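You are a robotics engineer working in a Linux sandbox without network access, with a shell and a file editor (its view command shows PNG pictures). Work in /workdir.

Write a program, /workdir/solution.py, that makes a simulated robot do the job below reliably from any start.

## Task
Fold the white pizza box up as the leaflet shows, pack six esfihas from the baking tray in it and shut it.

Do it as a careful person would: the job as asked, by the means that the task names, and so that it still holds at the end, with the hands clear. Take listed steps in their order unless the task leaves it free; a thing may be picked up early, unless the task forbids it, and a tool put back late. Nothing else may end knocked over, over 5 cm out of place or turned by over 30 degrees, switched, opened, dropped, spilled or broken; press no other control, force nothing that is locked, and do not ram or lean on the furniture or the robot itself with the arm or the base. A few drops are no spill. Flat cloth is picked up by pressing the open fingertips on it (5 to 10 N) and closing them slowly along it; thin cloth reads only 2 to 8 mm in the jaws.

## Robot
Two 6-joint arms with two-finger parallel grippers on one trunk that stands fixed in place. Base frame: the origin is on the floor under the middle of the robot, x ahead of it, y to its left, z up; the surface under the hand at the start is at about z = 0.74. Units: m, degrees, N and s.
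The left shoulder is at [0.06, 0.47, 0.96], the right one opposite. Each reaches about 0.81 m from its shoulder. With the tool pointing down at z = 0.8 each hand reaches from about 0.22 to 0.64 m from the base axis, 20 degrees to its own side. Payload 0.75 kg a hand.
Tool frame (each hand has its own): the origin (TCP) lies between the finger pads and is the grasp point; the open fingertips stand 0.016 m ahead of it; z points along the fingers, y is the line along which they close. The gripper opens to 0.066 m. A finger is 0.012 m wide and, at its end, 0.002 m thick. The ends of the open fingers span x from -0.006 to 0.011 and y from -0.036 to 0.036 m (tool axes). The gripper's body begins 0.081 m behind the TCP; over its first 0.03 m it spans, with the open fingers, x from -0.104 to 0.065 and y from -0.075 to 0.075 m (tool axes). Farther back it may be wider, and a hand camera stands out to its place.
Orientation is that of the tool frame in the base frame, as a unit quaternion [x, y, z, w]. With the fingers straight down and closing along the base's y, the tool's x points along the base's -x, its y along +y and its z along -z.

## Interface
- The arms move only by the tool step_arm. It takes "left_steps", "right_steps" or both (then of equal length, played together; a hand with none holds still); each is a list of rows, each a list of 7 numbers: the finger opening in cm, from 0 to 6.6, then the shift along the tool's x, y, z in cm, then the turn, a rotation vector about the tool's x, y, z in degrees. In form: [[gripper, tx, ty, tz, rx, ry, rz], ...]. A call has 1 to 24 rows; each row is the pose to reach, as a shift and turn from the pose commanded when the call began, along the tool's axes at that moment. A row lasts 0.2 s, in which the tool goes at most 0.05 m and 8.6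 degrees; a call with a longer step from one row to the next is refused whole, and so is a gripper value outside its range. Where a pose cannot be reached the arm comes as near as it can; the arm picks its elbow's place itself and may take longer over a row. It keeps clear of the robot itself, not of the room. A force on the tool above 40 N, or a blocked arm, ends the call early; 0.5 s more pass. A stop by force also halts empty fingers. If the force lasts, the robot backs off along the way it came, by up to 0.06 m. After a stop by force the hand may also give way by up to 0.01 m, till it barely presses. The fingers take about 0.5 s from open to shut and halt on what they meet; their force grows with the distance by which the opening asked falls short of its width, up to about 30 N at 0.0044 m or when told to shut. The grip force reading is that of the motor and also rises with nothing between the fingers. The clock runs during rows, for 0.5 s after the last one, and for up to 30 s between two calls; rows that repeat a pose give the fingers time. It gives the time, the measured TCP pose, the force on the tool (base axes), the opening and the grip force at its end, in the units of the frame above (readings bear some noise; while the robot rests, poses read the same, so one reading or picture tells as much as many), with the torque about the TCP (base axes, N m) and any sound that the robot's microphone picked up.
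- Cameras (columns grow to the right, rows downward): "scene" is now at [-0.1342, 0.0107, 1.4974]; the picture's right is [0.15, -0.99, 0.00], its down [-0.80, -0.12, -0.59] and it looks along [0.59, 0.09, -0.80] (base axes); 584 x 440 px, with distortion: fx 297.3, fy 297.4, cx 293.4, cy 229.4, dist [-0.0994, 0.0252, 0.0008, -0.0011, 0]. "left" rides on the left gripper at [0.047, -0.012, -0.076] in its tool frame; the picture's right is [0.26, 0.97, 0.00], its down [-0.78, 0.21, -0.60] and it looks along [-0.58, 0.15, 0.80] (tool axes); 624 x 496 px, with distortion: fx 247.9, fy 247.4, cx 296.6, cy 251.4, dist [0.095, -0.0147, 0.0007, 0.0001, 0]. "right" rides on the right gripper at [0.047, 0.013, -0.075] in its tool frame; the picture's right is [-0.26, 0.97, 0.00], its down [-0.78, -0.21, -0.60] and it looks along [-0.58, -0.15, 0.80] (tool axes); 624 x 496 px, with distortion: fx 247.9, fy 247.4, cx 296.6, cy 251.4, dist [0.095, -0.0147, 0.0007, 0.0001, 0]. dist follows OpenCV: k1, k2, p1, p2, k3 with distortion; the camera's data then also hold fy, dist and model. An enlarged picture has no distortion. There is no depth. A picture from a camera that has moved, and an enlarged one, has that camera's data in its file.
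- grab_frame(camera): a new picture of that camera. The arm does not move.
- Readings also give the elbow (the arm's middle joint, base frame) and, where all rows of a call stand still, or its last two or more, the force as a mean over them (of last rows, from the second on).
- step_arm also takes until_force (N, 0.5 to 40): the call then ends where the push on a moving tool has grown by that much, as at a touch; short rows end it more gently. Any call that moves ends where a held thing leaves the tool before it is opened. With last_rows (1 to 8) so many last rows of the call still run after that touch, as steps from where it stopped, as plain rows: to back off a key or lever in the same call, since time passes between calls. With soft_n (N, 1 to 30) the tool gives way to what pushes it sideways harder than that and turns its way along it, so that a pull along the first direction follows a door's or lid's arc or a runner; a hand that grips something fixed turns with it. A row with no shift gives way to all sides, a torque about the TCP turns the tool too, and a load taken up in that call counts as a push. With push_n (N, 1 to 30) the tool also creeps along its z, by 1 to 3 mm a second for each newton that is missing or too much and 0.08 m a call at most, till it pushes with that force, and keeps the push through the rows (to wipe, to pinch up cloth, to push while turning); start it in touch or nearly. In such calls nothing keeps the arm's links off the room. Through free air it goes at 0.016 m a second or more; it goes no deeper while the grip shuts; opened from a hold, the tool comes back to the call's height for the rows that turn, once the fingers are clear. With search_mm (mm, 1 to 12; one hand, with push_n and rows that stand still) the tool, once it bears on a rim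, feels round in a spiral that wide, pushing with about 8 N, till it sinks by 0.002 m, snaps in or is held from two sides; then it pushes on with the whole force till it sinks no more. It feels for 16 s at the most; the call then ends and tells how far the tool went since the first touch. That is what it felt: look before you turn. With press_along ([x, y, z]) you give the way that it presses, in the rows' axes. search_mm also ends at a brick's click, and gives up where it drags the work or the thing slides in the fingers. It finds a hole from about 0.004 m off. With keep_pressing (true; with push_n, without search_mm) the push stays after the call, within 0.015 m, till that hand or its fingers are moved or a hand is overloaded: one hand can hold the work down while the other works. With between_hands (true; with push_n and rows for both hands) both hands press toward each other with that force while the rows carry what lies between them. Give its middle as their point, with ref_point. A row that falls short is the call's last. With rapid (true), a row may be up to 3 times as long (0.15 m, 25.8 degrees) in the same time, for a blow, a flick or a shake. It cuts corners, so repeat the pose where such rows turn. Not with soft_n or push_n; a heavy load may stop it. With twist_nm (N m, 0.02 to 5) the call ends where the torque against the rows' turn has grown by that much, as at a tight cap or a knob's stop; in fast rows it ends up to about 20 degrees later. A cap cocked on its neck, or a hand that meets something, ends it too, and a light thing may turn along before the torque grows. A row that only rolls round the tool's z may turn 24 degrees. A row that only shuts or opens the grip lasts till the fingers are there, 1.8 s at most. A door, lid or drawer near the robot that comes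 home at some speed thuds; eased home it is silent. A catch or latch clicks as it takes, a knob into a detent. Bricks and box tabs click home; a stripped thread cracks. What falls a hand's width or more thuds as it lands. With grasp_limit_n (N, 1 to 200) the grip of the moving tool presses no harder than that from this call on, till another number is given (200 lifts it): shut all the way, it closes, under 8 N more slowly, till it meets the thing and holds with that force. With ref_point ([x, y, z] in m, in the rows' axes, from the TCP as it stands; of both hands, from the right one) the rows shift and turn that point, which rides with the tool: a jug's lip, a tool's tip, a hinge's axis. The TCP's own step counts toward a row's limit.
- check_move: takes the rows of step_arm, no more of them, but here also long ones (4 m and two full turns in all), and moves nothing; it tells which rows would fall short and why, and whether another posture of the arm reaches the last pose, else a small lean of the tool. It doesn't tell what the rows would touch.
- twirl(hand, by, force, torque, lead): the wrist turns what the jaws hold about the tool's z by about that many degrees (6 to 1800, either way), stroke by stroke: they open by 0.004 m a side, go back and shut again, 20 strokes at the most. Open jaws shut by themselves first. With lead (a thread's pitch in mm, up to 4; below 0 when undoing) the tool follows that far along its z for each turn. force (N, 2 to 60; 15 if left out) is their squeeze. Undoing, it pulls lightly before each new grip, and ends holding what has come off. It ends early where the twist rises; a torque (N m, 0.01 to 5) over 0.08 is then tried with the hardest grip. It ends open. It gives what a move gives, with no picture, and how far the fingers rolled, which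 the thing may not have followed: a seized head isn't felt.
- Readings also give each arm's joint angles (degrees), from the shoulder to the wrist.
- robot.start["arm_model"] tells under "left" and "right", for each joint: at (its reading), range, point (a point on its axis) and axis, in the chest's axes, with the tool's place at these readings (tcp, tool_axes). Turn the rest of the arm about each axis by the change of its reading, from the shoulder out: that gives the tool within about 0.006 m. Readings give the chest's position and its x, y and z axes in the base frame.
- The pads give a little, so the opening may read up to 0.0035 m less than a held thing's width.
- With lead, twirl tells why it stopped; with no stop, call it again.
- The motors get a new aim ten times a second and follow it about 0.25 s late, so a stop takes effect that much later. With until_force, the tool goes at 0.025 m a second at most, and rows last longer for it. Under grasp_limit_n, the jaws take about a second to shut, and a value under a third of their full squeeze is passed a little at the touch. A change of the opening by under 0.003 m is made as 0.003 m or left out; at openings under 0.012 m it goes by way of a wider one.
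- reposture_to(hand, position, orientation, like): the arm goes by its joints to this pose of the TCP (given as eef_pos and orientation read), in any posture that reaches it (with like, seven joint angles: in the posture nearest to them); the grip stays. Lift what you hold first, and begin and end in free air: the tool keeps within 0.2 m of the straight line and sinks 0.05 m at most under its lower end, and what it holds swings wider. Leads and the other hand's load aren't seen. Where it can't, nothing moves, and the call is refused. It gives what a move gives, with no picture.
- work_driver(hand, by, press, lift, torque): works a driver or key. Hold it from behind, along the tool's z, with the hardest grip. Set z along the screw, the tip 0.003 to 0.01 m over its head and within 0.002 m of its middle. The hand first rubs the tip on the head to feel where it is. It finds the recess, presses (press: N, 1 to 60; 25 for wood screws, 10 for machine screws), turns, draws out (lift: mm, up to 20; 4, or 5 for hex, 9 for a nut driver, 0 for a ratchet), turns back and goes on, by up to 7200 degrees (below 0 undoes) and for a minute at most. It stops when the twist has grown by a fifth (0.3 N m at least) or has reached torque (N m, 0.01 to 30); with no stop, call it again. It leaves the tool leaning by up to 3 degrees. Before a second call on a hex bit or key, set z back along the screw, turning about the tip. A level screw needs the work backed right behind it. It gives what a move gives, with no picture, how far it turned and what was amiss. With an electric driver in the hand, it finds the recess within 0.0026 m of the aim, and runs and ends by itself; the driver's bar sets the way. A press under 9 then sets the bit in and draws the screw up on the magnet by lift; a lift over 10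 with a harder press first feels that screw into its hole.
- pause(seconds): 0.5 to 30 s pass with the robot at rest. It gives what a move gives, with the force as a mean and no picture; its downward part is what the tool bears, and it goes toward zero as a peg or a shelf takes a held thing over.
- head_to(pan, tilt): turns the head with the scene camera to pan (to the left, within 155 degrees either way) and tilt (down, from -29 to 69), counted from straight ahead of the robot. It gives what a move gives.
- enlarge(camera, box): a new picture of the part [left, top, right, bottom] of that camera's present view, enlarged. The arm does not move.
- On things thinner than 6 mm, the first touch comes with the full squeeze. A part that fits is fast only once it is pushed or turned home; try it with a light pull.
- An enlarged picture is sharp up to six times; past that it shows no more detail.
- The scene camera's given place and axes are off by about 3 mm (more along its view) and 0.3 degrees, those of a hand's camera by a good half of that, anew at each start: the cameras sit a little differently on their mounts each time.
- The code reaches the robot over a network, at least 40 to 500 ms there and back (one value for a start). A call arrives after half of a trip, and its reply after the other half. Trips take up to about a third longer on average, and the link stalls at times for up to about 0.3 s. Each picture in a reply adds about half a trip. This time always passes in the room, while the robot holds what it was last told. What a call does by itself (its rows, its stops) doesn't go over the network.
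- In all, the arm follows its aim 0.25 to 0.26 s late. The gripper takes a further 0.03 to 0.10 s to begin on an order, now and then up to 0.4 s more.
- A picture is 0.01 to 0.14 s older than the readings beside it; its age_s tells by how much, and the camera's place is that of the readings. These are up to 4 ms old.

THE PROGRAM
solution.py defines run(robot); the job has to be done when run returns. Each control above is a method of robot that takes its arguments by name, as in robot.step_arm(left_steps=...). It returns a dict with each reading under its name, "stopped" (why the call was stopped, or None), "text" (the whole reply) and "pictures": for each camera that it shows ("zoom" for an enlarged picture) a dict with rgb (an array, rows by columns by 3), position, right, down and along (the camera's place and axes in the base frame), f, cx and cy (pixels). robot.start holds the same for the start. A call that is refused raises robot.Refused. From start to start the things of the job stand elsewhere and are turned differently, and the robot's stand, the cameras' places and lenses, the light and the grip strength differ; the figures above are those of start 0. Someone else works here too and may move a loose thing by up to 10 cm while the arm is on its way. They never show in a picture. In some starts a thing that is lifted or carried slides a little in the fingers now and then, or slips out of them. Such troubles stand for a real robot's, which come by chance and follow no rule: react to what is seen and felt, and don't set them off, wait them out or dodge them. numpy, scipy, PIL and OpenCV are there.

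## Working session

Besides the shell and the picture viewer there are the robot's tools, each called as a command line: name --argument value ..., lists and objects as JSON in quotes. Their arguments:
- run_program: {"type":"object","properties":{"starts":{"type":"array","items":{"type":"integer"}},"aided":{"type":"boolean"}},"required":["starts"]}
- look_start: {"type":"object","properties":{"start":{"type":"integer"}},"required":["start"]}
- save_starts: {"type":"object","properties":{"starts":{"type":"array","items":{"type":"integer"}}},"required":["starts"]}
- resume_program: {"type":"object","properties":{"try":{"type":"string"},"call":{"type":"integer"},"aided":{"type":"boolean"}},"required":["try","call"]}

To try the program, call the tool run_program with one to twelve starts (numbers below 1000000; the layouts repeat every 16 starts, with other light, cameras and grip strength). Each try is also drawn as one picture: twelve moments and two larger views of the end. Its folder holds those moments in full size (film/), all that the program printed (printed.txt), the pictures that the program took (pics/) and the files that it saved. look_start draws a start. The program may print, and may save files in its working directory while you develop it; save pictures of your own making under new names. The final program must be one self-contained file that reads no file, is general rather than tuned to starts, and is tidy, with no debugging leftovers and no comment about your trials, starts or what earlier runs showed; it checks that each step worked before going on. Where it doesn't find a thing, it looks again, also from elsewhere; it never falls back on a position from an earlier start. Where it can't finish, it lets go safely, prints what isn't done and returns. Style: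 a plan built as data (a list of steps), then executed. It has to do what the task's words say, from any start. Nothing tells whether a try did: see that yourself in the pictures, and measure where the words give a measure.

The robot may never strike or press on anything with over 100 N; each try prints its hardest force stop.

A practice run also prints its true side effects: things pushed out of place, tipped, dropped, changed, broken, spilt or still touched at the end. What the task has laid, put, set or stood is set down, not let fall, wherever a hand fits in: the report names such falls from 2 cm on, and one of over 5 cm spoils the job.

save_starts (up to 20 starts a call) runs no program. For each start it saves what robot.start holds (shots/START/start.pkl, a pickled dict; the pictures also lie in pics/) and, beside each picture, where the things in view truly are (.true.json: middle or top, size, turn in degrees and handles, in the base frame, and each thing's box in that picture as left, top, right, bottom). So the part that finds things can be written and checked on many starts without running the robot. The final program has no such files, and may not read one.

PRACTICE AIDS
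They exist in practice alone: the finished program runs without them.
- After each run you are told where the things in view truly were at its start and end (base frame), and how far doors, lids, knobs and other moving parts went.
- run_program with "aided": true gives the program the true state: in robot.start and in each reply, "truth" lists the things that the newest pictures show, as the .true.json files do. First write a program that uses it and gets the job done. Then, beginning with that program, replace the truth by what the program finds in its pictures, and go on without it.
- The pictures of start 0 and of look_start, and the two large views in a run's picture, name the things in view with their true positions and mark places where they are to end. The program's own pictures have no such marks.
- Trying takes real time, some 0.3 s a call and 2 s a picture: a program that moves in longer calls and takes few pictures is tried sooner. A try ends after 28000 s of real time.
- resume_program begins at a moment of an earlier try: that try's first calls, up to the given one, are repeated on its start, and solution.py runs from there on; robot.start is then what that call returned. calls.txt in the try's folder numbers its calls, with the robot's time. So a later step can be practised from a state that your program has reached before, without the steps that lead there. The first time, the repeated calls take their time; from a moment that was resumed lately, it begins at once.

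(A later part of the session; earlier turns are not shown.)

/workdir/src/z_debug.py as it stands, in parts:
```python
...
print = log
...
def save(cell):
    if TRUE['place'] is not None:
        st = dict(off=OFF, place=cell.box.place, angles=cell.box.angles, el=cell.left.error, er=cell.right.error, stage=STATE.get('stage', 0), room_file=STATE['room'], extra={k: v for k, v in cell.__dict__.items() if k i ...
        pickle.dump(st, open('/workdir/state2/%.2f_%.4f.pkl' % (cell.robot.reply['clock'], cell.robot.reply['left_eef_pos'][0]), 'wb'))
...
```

```bash
cd /workdir/runs; awk '/MARK/{n++} n==1 || /again|MEAS/' $(ls -d 1* | tail -1)/log.txt | cut -c1-170; ls $(ls -d 1* | tail -1)/pics | grep png
```

```text
MARK 2
   3 reposture_to  fs=91
   5 reposture_to  wt=91 iw=88 fw=89 nfe=90
   6 swing_to r @ -2 -100 115 e -1 -0 6 F -5 -10 1 g 65.9 0N ns=90 box 340 223 -10  
 confirm right True 8 pic 3 t 1692 place 340 224 -10 d -0.4 1.8 -0.6  
   9 fingers r @ -2 -99 115 e -2 0 6 F -3 -7 1 g 0.0 26N  box 340 223 -10  
   10 hold_front r @ -1 -120 36 e 0 1 1 F -3 -6 3 g 0.0 26N  box 340 223 -10  
   11 hold_front r @ -0 -114 35 e 1 -1 -1 F -4 -9 4 g 0.0 26N  box 342 231 -10  
   12 hold_front r @ -1 -117 57 e 0 1 -1 F -1 0 -4 g 0.0 26N  box 342 232 -10  
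   13 touch r @ -3 -103 57 e -1 -0 -1 F -3 -10 2 g 0.0 26N  box 342 232 -10  
   14 settle r @ -2 -102 58 e -1 1 0 F -4 -8 2 g 0.0 26N  box 342 232 -10  
   15 settle r @ -0 -102 59 e 1 1 1 F 3 10 -5 g 0.0 26N  box 342 232 -10  
   16 settle r @ -3 -103 57 e -2 -1 -1 F 5 9 -5 g 0.0 26N  box 342 232 -10  
   17 touch r @ -2 -102 51 e -0 2 5 F -4 -6 8 g 0.0 26N  box 343 234 -10  
   18 bear r @ -6 -103 51 e -3 -1 -0 F 2 1 9 g 0.0 26N  box 343 234 -10  
   19 guide_flap l @ 0 281 142 e 2 263 60 F 6 4 -4 g 50.2 0N l=8 box 343 234 -10  
   20 guide_flap l @ -0 74 117 e 1 55 35 F 1 2 4 g 50.0 0N l=26 bw=91 box 343 234 -10  
   21 guide_flap l @ -2 20 83 e -0 2 1 F 0 2 4 g 50.0 0N l=68 box 343 234 -10  
SNAP swept 4 right -6.9 -103.3 50.9 F 0 0 10 bw=90.6 l=68.3 f=55.1 fW=89.9 nW=91.2
   23 guide_flap r @ -6 -102 49 e -1 -0 0 F -1 -8 14 g 0.0 26N f=88 l=67 box 343 234 -10  
SNAP pivot 5 right -6.3 -102.1 49.4 F -1 -8 14 bw=90.6 l=67.0 f=88.5 fW=89.9 nW=91.2
   25 guide_flap l @ -1 19 81 e 1 3 1 F -5 8 8 g 50.0 0N f=92 l=70 box 343 233 -10  
SNAP 70 6 right -6.5 -101.1 49.5 F -2 -7 14 bw=90.6 l=69.9 f=92.3 fW=89.9 nW=91.2
   27 guide_flap l @ -1 17 79 e 1 4 1 F -4 7 8 g 49.8 0N f=94 l=72 box 343 233 -10  
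SNAP 72 7 right -6.5 -101.1 49.4 F -2 -6 14 bw=90.6 l=71.9 f=94.1 fW=89.9 nW=91.2
   29 guide_flap l @ -0 16 78 e 2 7 3 F -5 15 17 g 50.0 0N  box 343 233 -10  
SNAP 74 8 right -6.3 -101.2 49.4 F -2 -7 14 bw=90.6 l=71.9 f=94.4 fW=89.9 nW=91.2
   31 guide_flap l @ 0 9 74 e 2 2 1 F -3 9 8 g 50.0 0N f=97 l=76 box 343 233 -10  
SNAP 76 9 right -6.5 -101.2 49.4 F -0 -6 14 bw=90.6 l=76.2 f=96.8 fW=89.9 nW=91.2
   33 guide_flap l @ -3 2 69 e -1 -1 -0 F 3 2 6 g 50.2 0N f=92 l=80 fw=90 box 343 235 -10  
SNAP 78 10 right -6.4 -104.5 47.2 F 1 -4 14 bw=90.6 l=79.9 f=92.8 fW=89.9 nW=91.2
   35 guide_flap l @ -2 1 68 e -1 -1 3 F -2 7 15 g 50.2 0N  box 343 235 -10  
SNAP 80 11 right -6.3 -104.6 47.1 F -0 -4 15 bw=90.6 l=79.7 f=93.0 fW=89.9 nW=91.2
   37 guide_flap l @ -2 1 68 e -1 -0 8 F -10 14 24 g 50.3 1N  box 343 235 -10  
SNAP 83 12 right -6.1 -104.7 47.0 F -0 -4 15 bw=90.6 l=79.7 f=93.0 fW=89.9 nW=91.2
   39 guide_flap l @ -3 1 68 e -1 0 13 F -8 17 32 g 50.3 1N  box 344 235 -10  
SNAP 86 13 right -7.1 -104.8 47.0 F 1 -5 16 bw=90.6 l=79.6 f=93.1 fW=89.9 nW=91.2
   41 shut_lid r @ -8 -116 59 e 1 -0 0 F 5 13 -2 g 0.0 26N fw=89 box 345 232 -10  
   42 shut_lid r @ -9 -225 84 e 1 1 -0 F 4 8 -2 g 0.0 26N  box 345 232 -10  
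   43 shut_lid l @ -3 1 69 e 1 -2 21 F -3 2 4 g 50.3 1N wt=94 box 345 232 -10  ['stopped in row 2 (left hand): the force on the tool passed its limit at 52 N (the reading
again stopped in row 2 (left hand): the force on the tool passed its limit at 52 N (the readings are from after the stop); the commanded pose is now the measured one
   44 fingers l @ 4 3 69 e 1 0 0 F 0 2 2 g 65.9 0N f=87 l=83 bw=87 box 339 231 -9  
   45 let_go l @ 5 33 111 e 1 0 -0 F -1 -0 -4 g 65.9 0N f=86 l=84 fbe=89 box 339 231 -9  
   46 fingers r @ -8 -225 83 e -0 0 -0 F -2 -1 1 g 65.9 0N  box 339 231 -9  
   47 swing_to r @ -5 -215 297 e 1 2 -15 F 1 1 -2 g 65.9 0N nbe=89 box 339 231 -9  
 LID 53 pic 15 t 1750 place 341 233 -10 d 2.0 2.2 -0.8 bw=85 l=86 f=86 BAD nbe 82/89 fbe 84/89
1071_zoom.png
1073_scene.png
1078_zoom.png
1079_right.png
1093_zoom.png
1095_zoom.png
1097_zoom.png
1099_zoom.png
1101_zoom.png
1103_zoom.png
1105_zoom.png
1107_zoom.png
1109_zoom.png
1111_zoom.png
1123_scene.png
1124_zoom.png
1126_scene.png
```

```bash
cd /workdir/runs/111_start1/pics; python -c "
from PIL import Image
ims=[Image.open('%d_zoom.png'%n).convert('RGB') for n in (1093,1095,1101,1103,1105,1111)]
w,h=ims[0].size; print(w,h); W=Image.new('RGB',(3*w,2*h))
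for i,m in enumerate(ims): W.paste(m,(i%3*w,i//3*h))
W.thumbnail((1500,1500)); W.save('/tmp/a.png')"
```

```text
584 443
```

View /tmp/a.png

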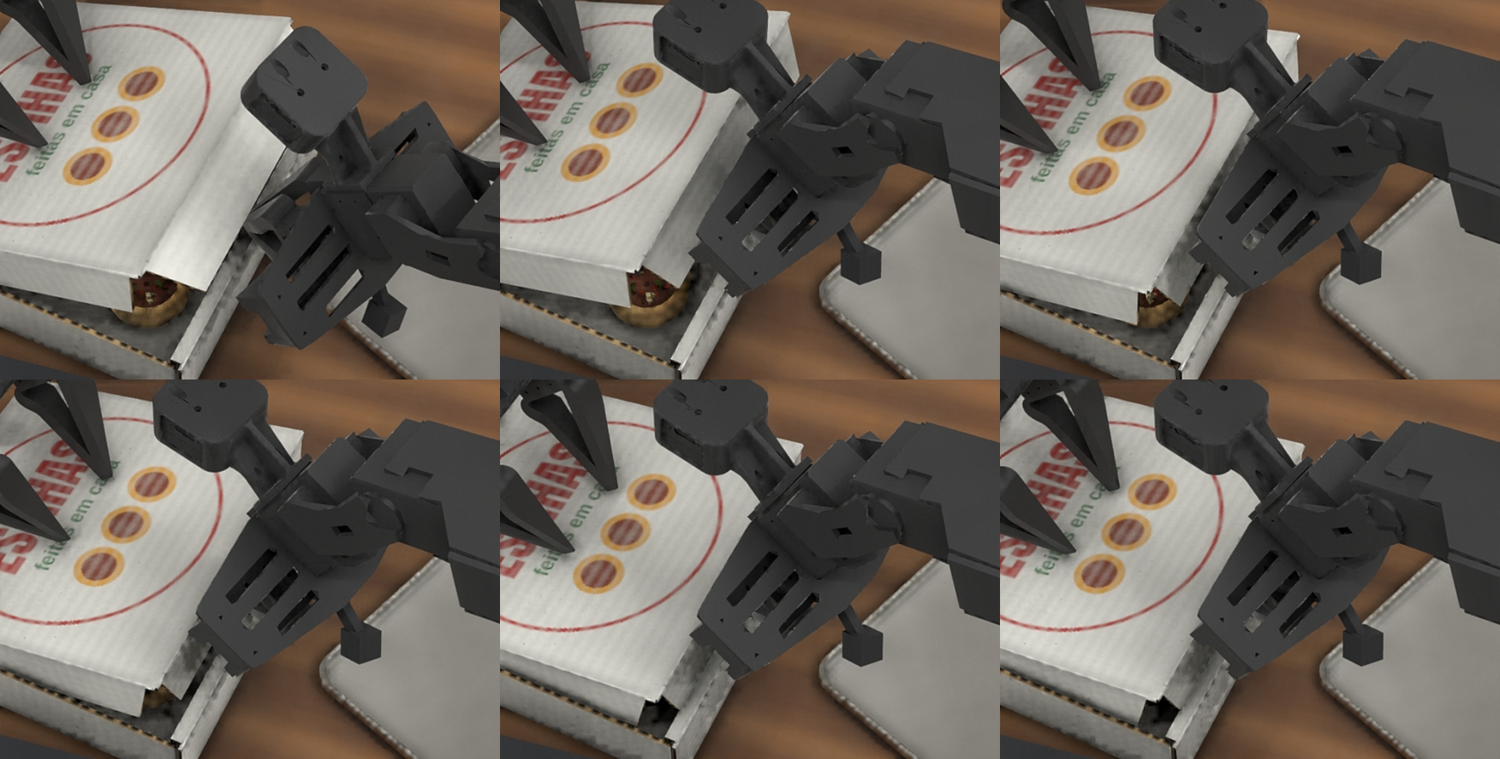

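```bash
cd /workdir/src; wc -l *.py; cat cfg.py; cat i_pack.py
```

```text
    83 a_base.py
   164 b_model.py
   301 c_vision.py
    18 cfg.py
   344 d_arm.py
    76 e_room.py
    50 ev.py
   207 f_cell.py
   446 g_fold.py
    70 h_move.py
   252 i_pack.py
    29 mock.py
    98 p_plan.py
    15 t0.py
     5 t1.py
     2 t2.py
    31 t3.py
    43 t4.py
    26 t5.py
    12 t6.py
    15 t7.py
     9 t8.py
    20 x_cal.py
    16 x_probe.py
   136 z_debug.py
  2468 total
CFG['cheat']=False
def _r(cell):
    global guide_flap
    def snap(tag):
        v = cell.close_up(cell.box.to_world(list(product((-40, 40), (-150, -50), (20, 130)))))
        r = cell.right; log('SNAP', tag, cell.robot.pics, 'right', fmt(Box(TRUE['place']).to_box(r.pose().point), 1), 'F', fmt(r.read('force')), ' '.join('%s=%.1f' % (AB[n], TRUE['angles'][n]) for n in ('back wall', 'lid', 'flap', 'far wing', 'near wing')))
    def guide_flap(cell, miss):
        left, right, inward = cell.left, cell.right, cell.box.axes[:, 1]
        left.path(lid_sweep(cell.box), step=15); snap('swept')
        right.path([on_wall_top(cell, 27, miss)], 2 * inward - 12 * UP); snap('pivot')
        for angle in (70, 72, 74, 76, 78, 80, 83, 86):
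            left.path([behind_lid(cell.box, 90, angle)], -2 * (inward + UP), step=6); snap(angle)
            if np.linalg.norm(left.read('force')) > 32: break
    log('MARK', cell.robot.n)
    try: shut_lid(cell)
    except Retry as e: log('again', e); let_go(cell)
    cell.check_lid()
CFG['resume']=_r


# ---------------------------------------------------------------- packing and shutting

SLOTS = np.array([(32, 63), (-44, 63), (44, 3), (-32, 3), (32, -57), (-44, -57)], float)  # from the lid's end
BEFORE = 12.5
STEEPEST = 28  # the tilt beyond which the hand's camera would meet a wall
SHUT, AJAR = {'back wall': 87, 'lid': 93, 'flap': 86}, {'back wall': 49, 'lid': 48}
CARRYING = {'right': PLANAR, 'left': BENT}

Carry = namedtuple('Carry', 'arm source target tilt')


def outside_by(box, points):
    """How far points lie outside the box's walls."""
    return (abs(box.to_box(points)[..., :2]) - (SIDE_U, EAR_V)).max(-1)


def round_esfiha(arm, point, tilt, height, grip=None):
    """The pose with the pads over an esfiha at this point, and the fingertips that high above the table."""
    box, point = arm.cell.box, np.r_[point[:2], TABLE + height + 4 * cs(tilt)[1]]
    azimuth = bearing(point - arm.error[6:9] - SHOULDER[arm.side])
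    if arm.side == 'left':
        # In the box there is room for the fingers only beside the rows.
        azimuth += (box.place[2] - 80 - azimuth) * np.interp(outside_by(box, point), (0, 60), (1, 0))
    axes = about(2, azimuth) @ about(1, 180 - tilt)
    return Pose(point + 8 * axes[:, 2] * [1, 1, 0], axes, grip)


def carrying(arm, source, target, tilt):
    """Poses between two points, low over the tray and the base and higher over the walls."""
    points = np.linspace(source, target, int(np.linalg.norm(target - source) / 20) + 2)
    heights = np.interp(abs(outside_by(arm.cell.box, points)), (50, 80), (60, 36))
    return [round_esfiha(arm, point, tilt, height) for point, height in zip(points, heights)]


def plan_carry(arm, source, target):
    """The carry between these points with the least tilt of the hand, if the arm reaches both."""
    for tilt in range(4, STEEPEST + 1, 4):
        poses = ([round_esfiha(arm, source, tilt, height) for height in (75, 0)] + carrying(arm, source, target, tilt)
                 + [round_esfiha(arm, target, tilt, 0)])
        if arm.margin(*stack(poses), CARRYING[arm.side]) > (0 if tilt == STEEPEST else 4):
            return Carry(arm, source, target, tilt)


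def on_wall_top(cell, tilt, miss=0):
    """The pose with the lower corner of the right hand's shut fingertips on the front wall."""
    pose = cell.right.slanted(cell.box.to_world((0, -104, 46)), tilt)
    return pose._replace(point=pose.point - 5.5 * pose.axes[:, 0] + miss)


def behind_lid(box, back, lid, distance=None, off=3):
    """The pose with both fingertips on the lid's outside, or that far off it, for these angles of its creases.

    Toward the end they slide away from the hinge and so drag the back wall upright: else the wings land on the ears.
    """
    along, (cos, sin) = cs(back + lid), cs(np.interp(back + lid, (90, 180), (50, 41)))
    distance = distance or np.interp(back + lid, (90, 122, 158, 166), (185, 55, 92, 101))
    v, z = (WALL_V, CARD / 2) + BACK * cs(back) + distance * along + off * along[::-1] * [1, -1]
    return Pose(box.to_world((0, v, max(z, 8))), box.axes @ frame((0, -sin, -cos), np.array([1.0, 0, 0])), 50)


def lid_sweep(box):
    """Poses that get under the lid's end, swing it up and bring it down till the flap is over the front wall."""
    back, lid = min(87, box['back wall'] - 3), min(48, box['lid'])
    entry = [behind_lid(box, back, lid, distance, 14) for distance in (235, 192)]
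    return ([entry[0].above(100)] + entry
            + [behind_lid(box, angle, lid, off=np.interp(angle, (10, 36), (12, 3))) for angle in steps(back, 90, 11)]
            + [behind_lid(box, 90, angle) for angle in steps(lid, 68, 9)])


def station_room(cell, places, slots):
    """The room at these places for shutting the box, and for the right hand to reach these slots."""
    poses = ([on_wall_top(cell, 35).above(60), on_wall_top(cell, 48), on_wall_top(cell, 27)]
             + [round_esfiha(cell.right, cell.box.to_world((*slot, 0)), STEEPEST, 0) for slot in slots])
    skew = abs(bearing(places[:, :2] - SHOULDER['right'][:2]) - 90 - places[:, 2])
    return np.min([cell.margins(cell.right, poses, PLANAR, places), cell.room.for_box(cell.box, places, rises=True),
                   cell.room_for([lid_sweep(cell.box) + [behind_lid(cell.box, 90, 90)]], places), (30 - skew) / 2], 0)


def require_station(cell):
    """Have the box where it can be shut, and where the right hand reaches as many slots as the tray allows."""
    places = cell.free_places()
    first = next((k for k in (0, 2, 4, 5) if station_room(cell, places, SLOTS[k:]).max() > 3), len(SLOTS))
    cell.require(lambda places: station_room(cell, places, SLOTS[first:]))


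def measure_right(cell):
    require_station(cell)
    cell.left.park()
    cell.measure(cell.right, 6)
    cell.right.measured = True


def slot_of(esfiha):
    """The number of the slot in which an esfiha lies, clear of the others; -1 if there is none."""
    distances = np.linalg.norm(SLOTS - esfiha, axis=1)
    return distances.argmin() if distances.min() < 16 and np.sort(distances)[1] > 50 else -1


def holds(count):
    """A test for that many esfihas in their slots; all six may also lie elsewhere, apart and off the walls."""
    def test(cell):
        spread = (len(cell.packed) == len(SLOTS) and abs(np.array(cell.packed) - (0, 4)).max() < 70
                  and not cKDTree(cell.packed).query_pairs(46))
        return spread or sum(slot_of(esfiha) >= 0 for esfiha in cell.packed) >= count
    return test


def carries(cell):
    """The carries that would help, best first.

    The slots are filled from the lid's end. For one beyond its reach, the right hand passes an
    esfiha to the left by way of a nearer slot or of a free spot on the tray.
    """
    def world(point):
        return cell.box.to_world((*point, 14))

    def can(arm, point):
        return plan_carry(arm, point, point)

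    for number, slot in enumerate(SLOTS):
        blocking = [e for e in cell.packed if np.linalg.norm(e - slot) <= 50]
        astray = [e for e in blocking or cell.packed if slot_of(e) < 0]
        if len(blocking) > len(astray) or len(blocking) > 1:
            continue
        passed = [e for e in cell.packed if slot_of(e) > number and not can(cell.right, world(slot))]
        sources = list(map(world, astray + passed)) + sorted(cell.outside, key=lambda e: -e[1])
        for arm, source in product((cell.right, cell.left), sources[:1] if blocking else sources):
            yield plan_carry(arm, source, world(slot))
    for spot, source in product(cell.vacated, cell.outside):
        if can(cell.left, spot) and min(np.linalg.norm(e - spot) for e in cell.outside) > 65:
            yield plan_carry(cell.right, source, spot)


def come_down(arm, pose, depth):
    """Lower the fingers, or what they hold, lightly on the surface under this pose."""
    arm.path([pose.above(25)])
    arm.settle()
    arm.path([pose.above(10)], step=5)
    expect(arm.pose().point[2] < pose.point[2] + 15, 'something is in the way')
    arm.path([pose.above(-depth)], step=4)


def pick_up(arm, source, tilt):
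    """Close the fingers gently round an esfiha; returns where it lies and how high the fingertips are."""
    arm.go(round_esfiha(arm, source, tilt, 75, OPEN), CARRYING[arm.side])
    arm.path([round_esfiha(arm, source, tilt, 36)])
    seen = [e for e in find_esfihas(arm.view(), source, 70) if np.linalg.norm(e - source) < 25]
    expect(seen, 'the esfiha has moved')
    pose = round_esfiha(arm, seen[0], tilt, 4)
    come_down(arm, pose, 3)
    arm.path([pose.above(arm.pose().point[2] - pose.point[2])])
    arm.fingers(0, grasp_limit_n=3.5)
    expect(42 < arm.width < 58, 'the esfiha is not in the fingers')
    return seen[0], 4 + arm.pose().point[2] - pose.point[2]


def set_down(arm, point, tilt, height):
    come_down(arm, round_esfiha(arm, point, tilt, height), 3)
    arm.fingers(arm.width + 9)
    arm.path([arm.goal.above(70)])


def pack_esfiha(cell):
    """Carry one esfiha and set it down; if something is amiss on the way, put it back."""
    carry = next(filter(None, carries(cell)), None)
    if not carry:
        require_station(cell)
    expect(carry, 'no esfiha is seen within reach')
    arm, source, target, tilt = carry
    source, height = pick_up(arm, source, tilt)
    slot, boxed = cell.box.to_box(target), outside_by(cell.box, target) < 0
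    try:
        arm.path(carrying(arm, source, target, tilt), step=25)
        expect(arm.width > 35, 'the esfiha has slipped out')
        expect(not boxed or cell.confirm(arm), 'the box has moved')
        set_down(arm, cell.box.to_world(slot) if boxed else target, tilt, height)
    except Retry:
        if arm.width > 35:
            arm.path([pose.above(20) for pose in carrying(arm, arm.pose().point, source, tilt)], step=25)
            set_down(arm, source, tilt, height)
        raise
    if cell.room.at(cell.room.tray, source) < -20:
        cell.vacated.append(source)


def hold_front(cell):
    """Press the right fingertips on the front wall; returns how far from their aim they have come to rest."""
    right, inward = cell.right, cell.box.axes[:, 1]

    def off(ahead, height):
        return on_wall_top(cell, 48, ahead * inward + height * UP)

    right.go(on_wall_top(cell, 35).above(60), PLANAR)
    expect(cell.confirm(right), 'the box has moved')
    right.fingers(0)
    # The wall top is narrow; pushing the box a little puts the wall right at the fingertips.
    right.path([off(-22, 15), off(-22, -15)])
    right.path([off(-BEFORE + 7, -15)], step=3)
    cell.box.place[:2] += inward[:2] * ((right.pose().point - off(-BEFORE, -15).point) @ inward)
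    right.path([off(-17, -13), off(-15, 8)])
    right.touch(off(0, 0), 2)
    right.bear(inward - 10 * UP)
    miss = right.pose().point - off(0, 0).point
    expect(abs(miss @ inward) < 6 and -8 < miss[2] < 6, 'the right hand has missed the wall top')
    return miss


def guide_flap(cell, miss):
    """Swing the lid over and guide its flap into the box, with the edge of the right fingers as a shoehorn.

    They stand up to bend the flap in, and lean back again to make way for the lid's end.
    """
    left, right, inward = cell.left, cell.right, cell.box.axes[:, 1]

    def is_down():
        return left.pose().point[2] < TABLE + 64

    left.path(lid_sweep(cell.box), step=15)
    for tilt, angle in ((27, 71), (36, 75), (45, 80), (54, 85)):
        right.path([on_wall_top(cell, tilt, miss)], 2 * inward - 12 * UP)
        expect(right.pose().point[2] > right.goal.point[2] - 8, 'the right hand has slipped off the wall top')
        left.path([behind_lid(cell.box, 90, angle)], -2 * (inward + UP), step=6)
        if np.linalg.norm(left.read('force')) > 27:
            break
    if not is_down():
        # The flap stands on the wall top: push it off.
        right.bear(0)
        right.move(right.goal.point + 3 * UP)
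        right.move(right.goal.point + 10 * inward, 4 * inward, step=3)
    expect(is_down(), 'the flap does not go in')


def shut_lid(cell):
    """The left hand swings the lid shut and presses it home; the right holds the box and guides the flap."""
    left, right = cell.left, cell.right
    cell.require(lambda places: station_room(cell, places, []))
    left.go(lid_sweep(cell.box)[0], cell.choose([cell.box], lid_sweep)[1])
    miss = hold_front(cell)
    box, inward, cell.outcomes = cell.box, cell.box.axes[:, 1], [SHUT, AJAR]
    try:
        guide_flap(cell, miss)
        last = [([behind_lid(box, 90, 90)], 7), ([behind_lid(box, 90, 90).above(100)], 0)]
    except Retry as reason:
        print('again:', reason)
        left.path([behind_lid(box, 90, 52)])
        last = [(lid_sweep(box.bent(AJAR))[-3::-1], 0)]
    right.move(right.pose().point + 12 * UP - 14 * inward)
    right.move(right.goal.point + 25 * UP - 110 * inward, step=30)
    for poses, push in last:
        left.path(poses, push)
```

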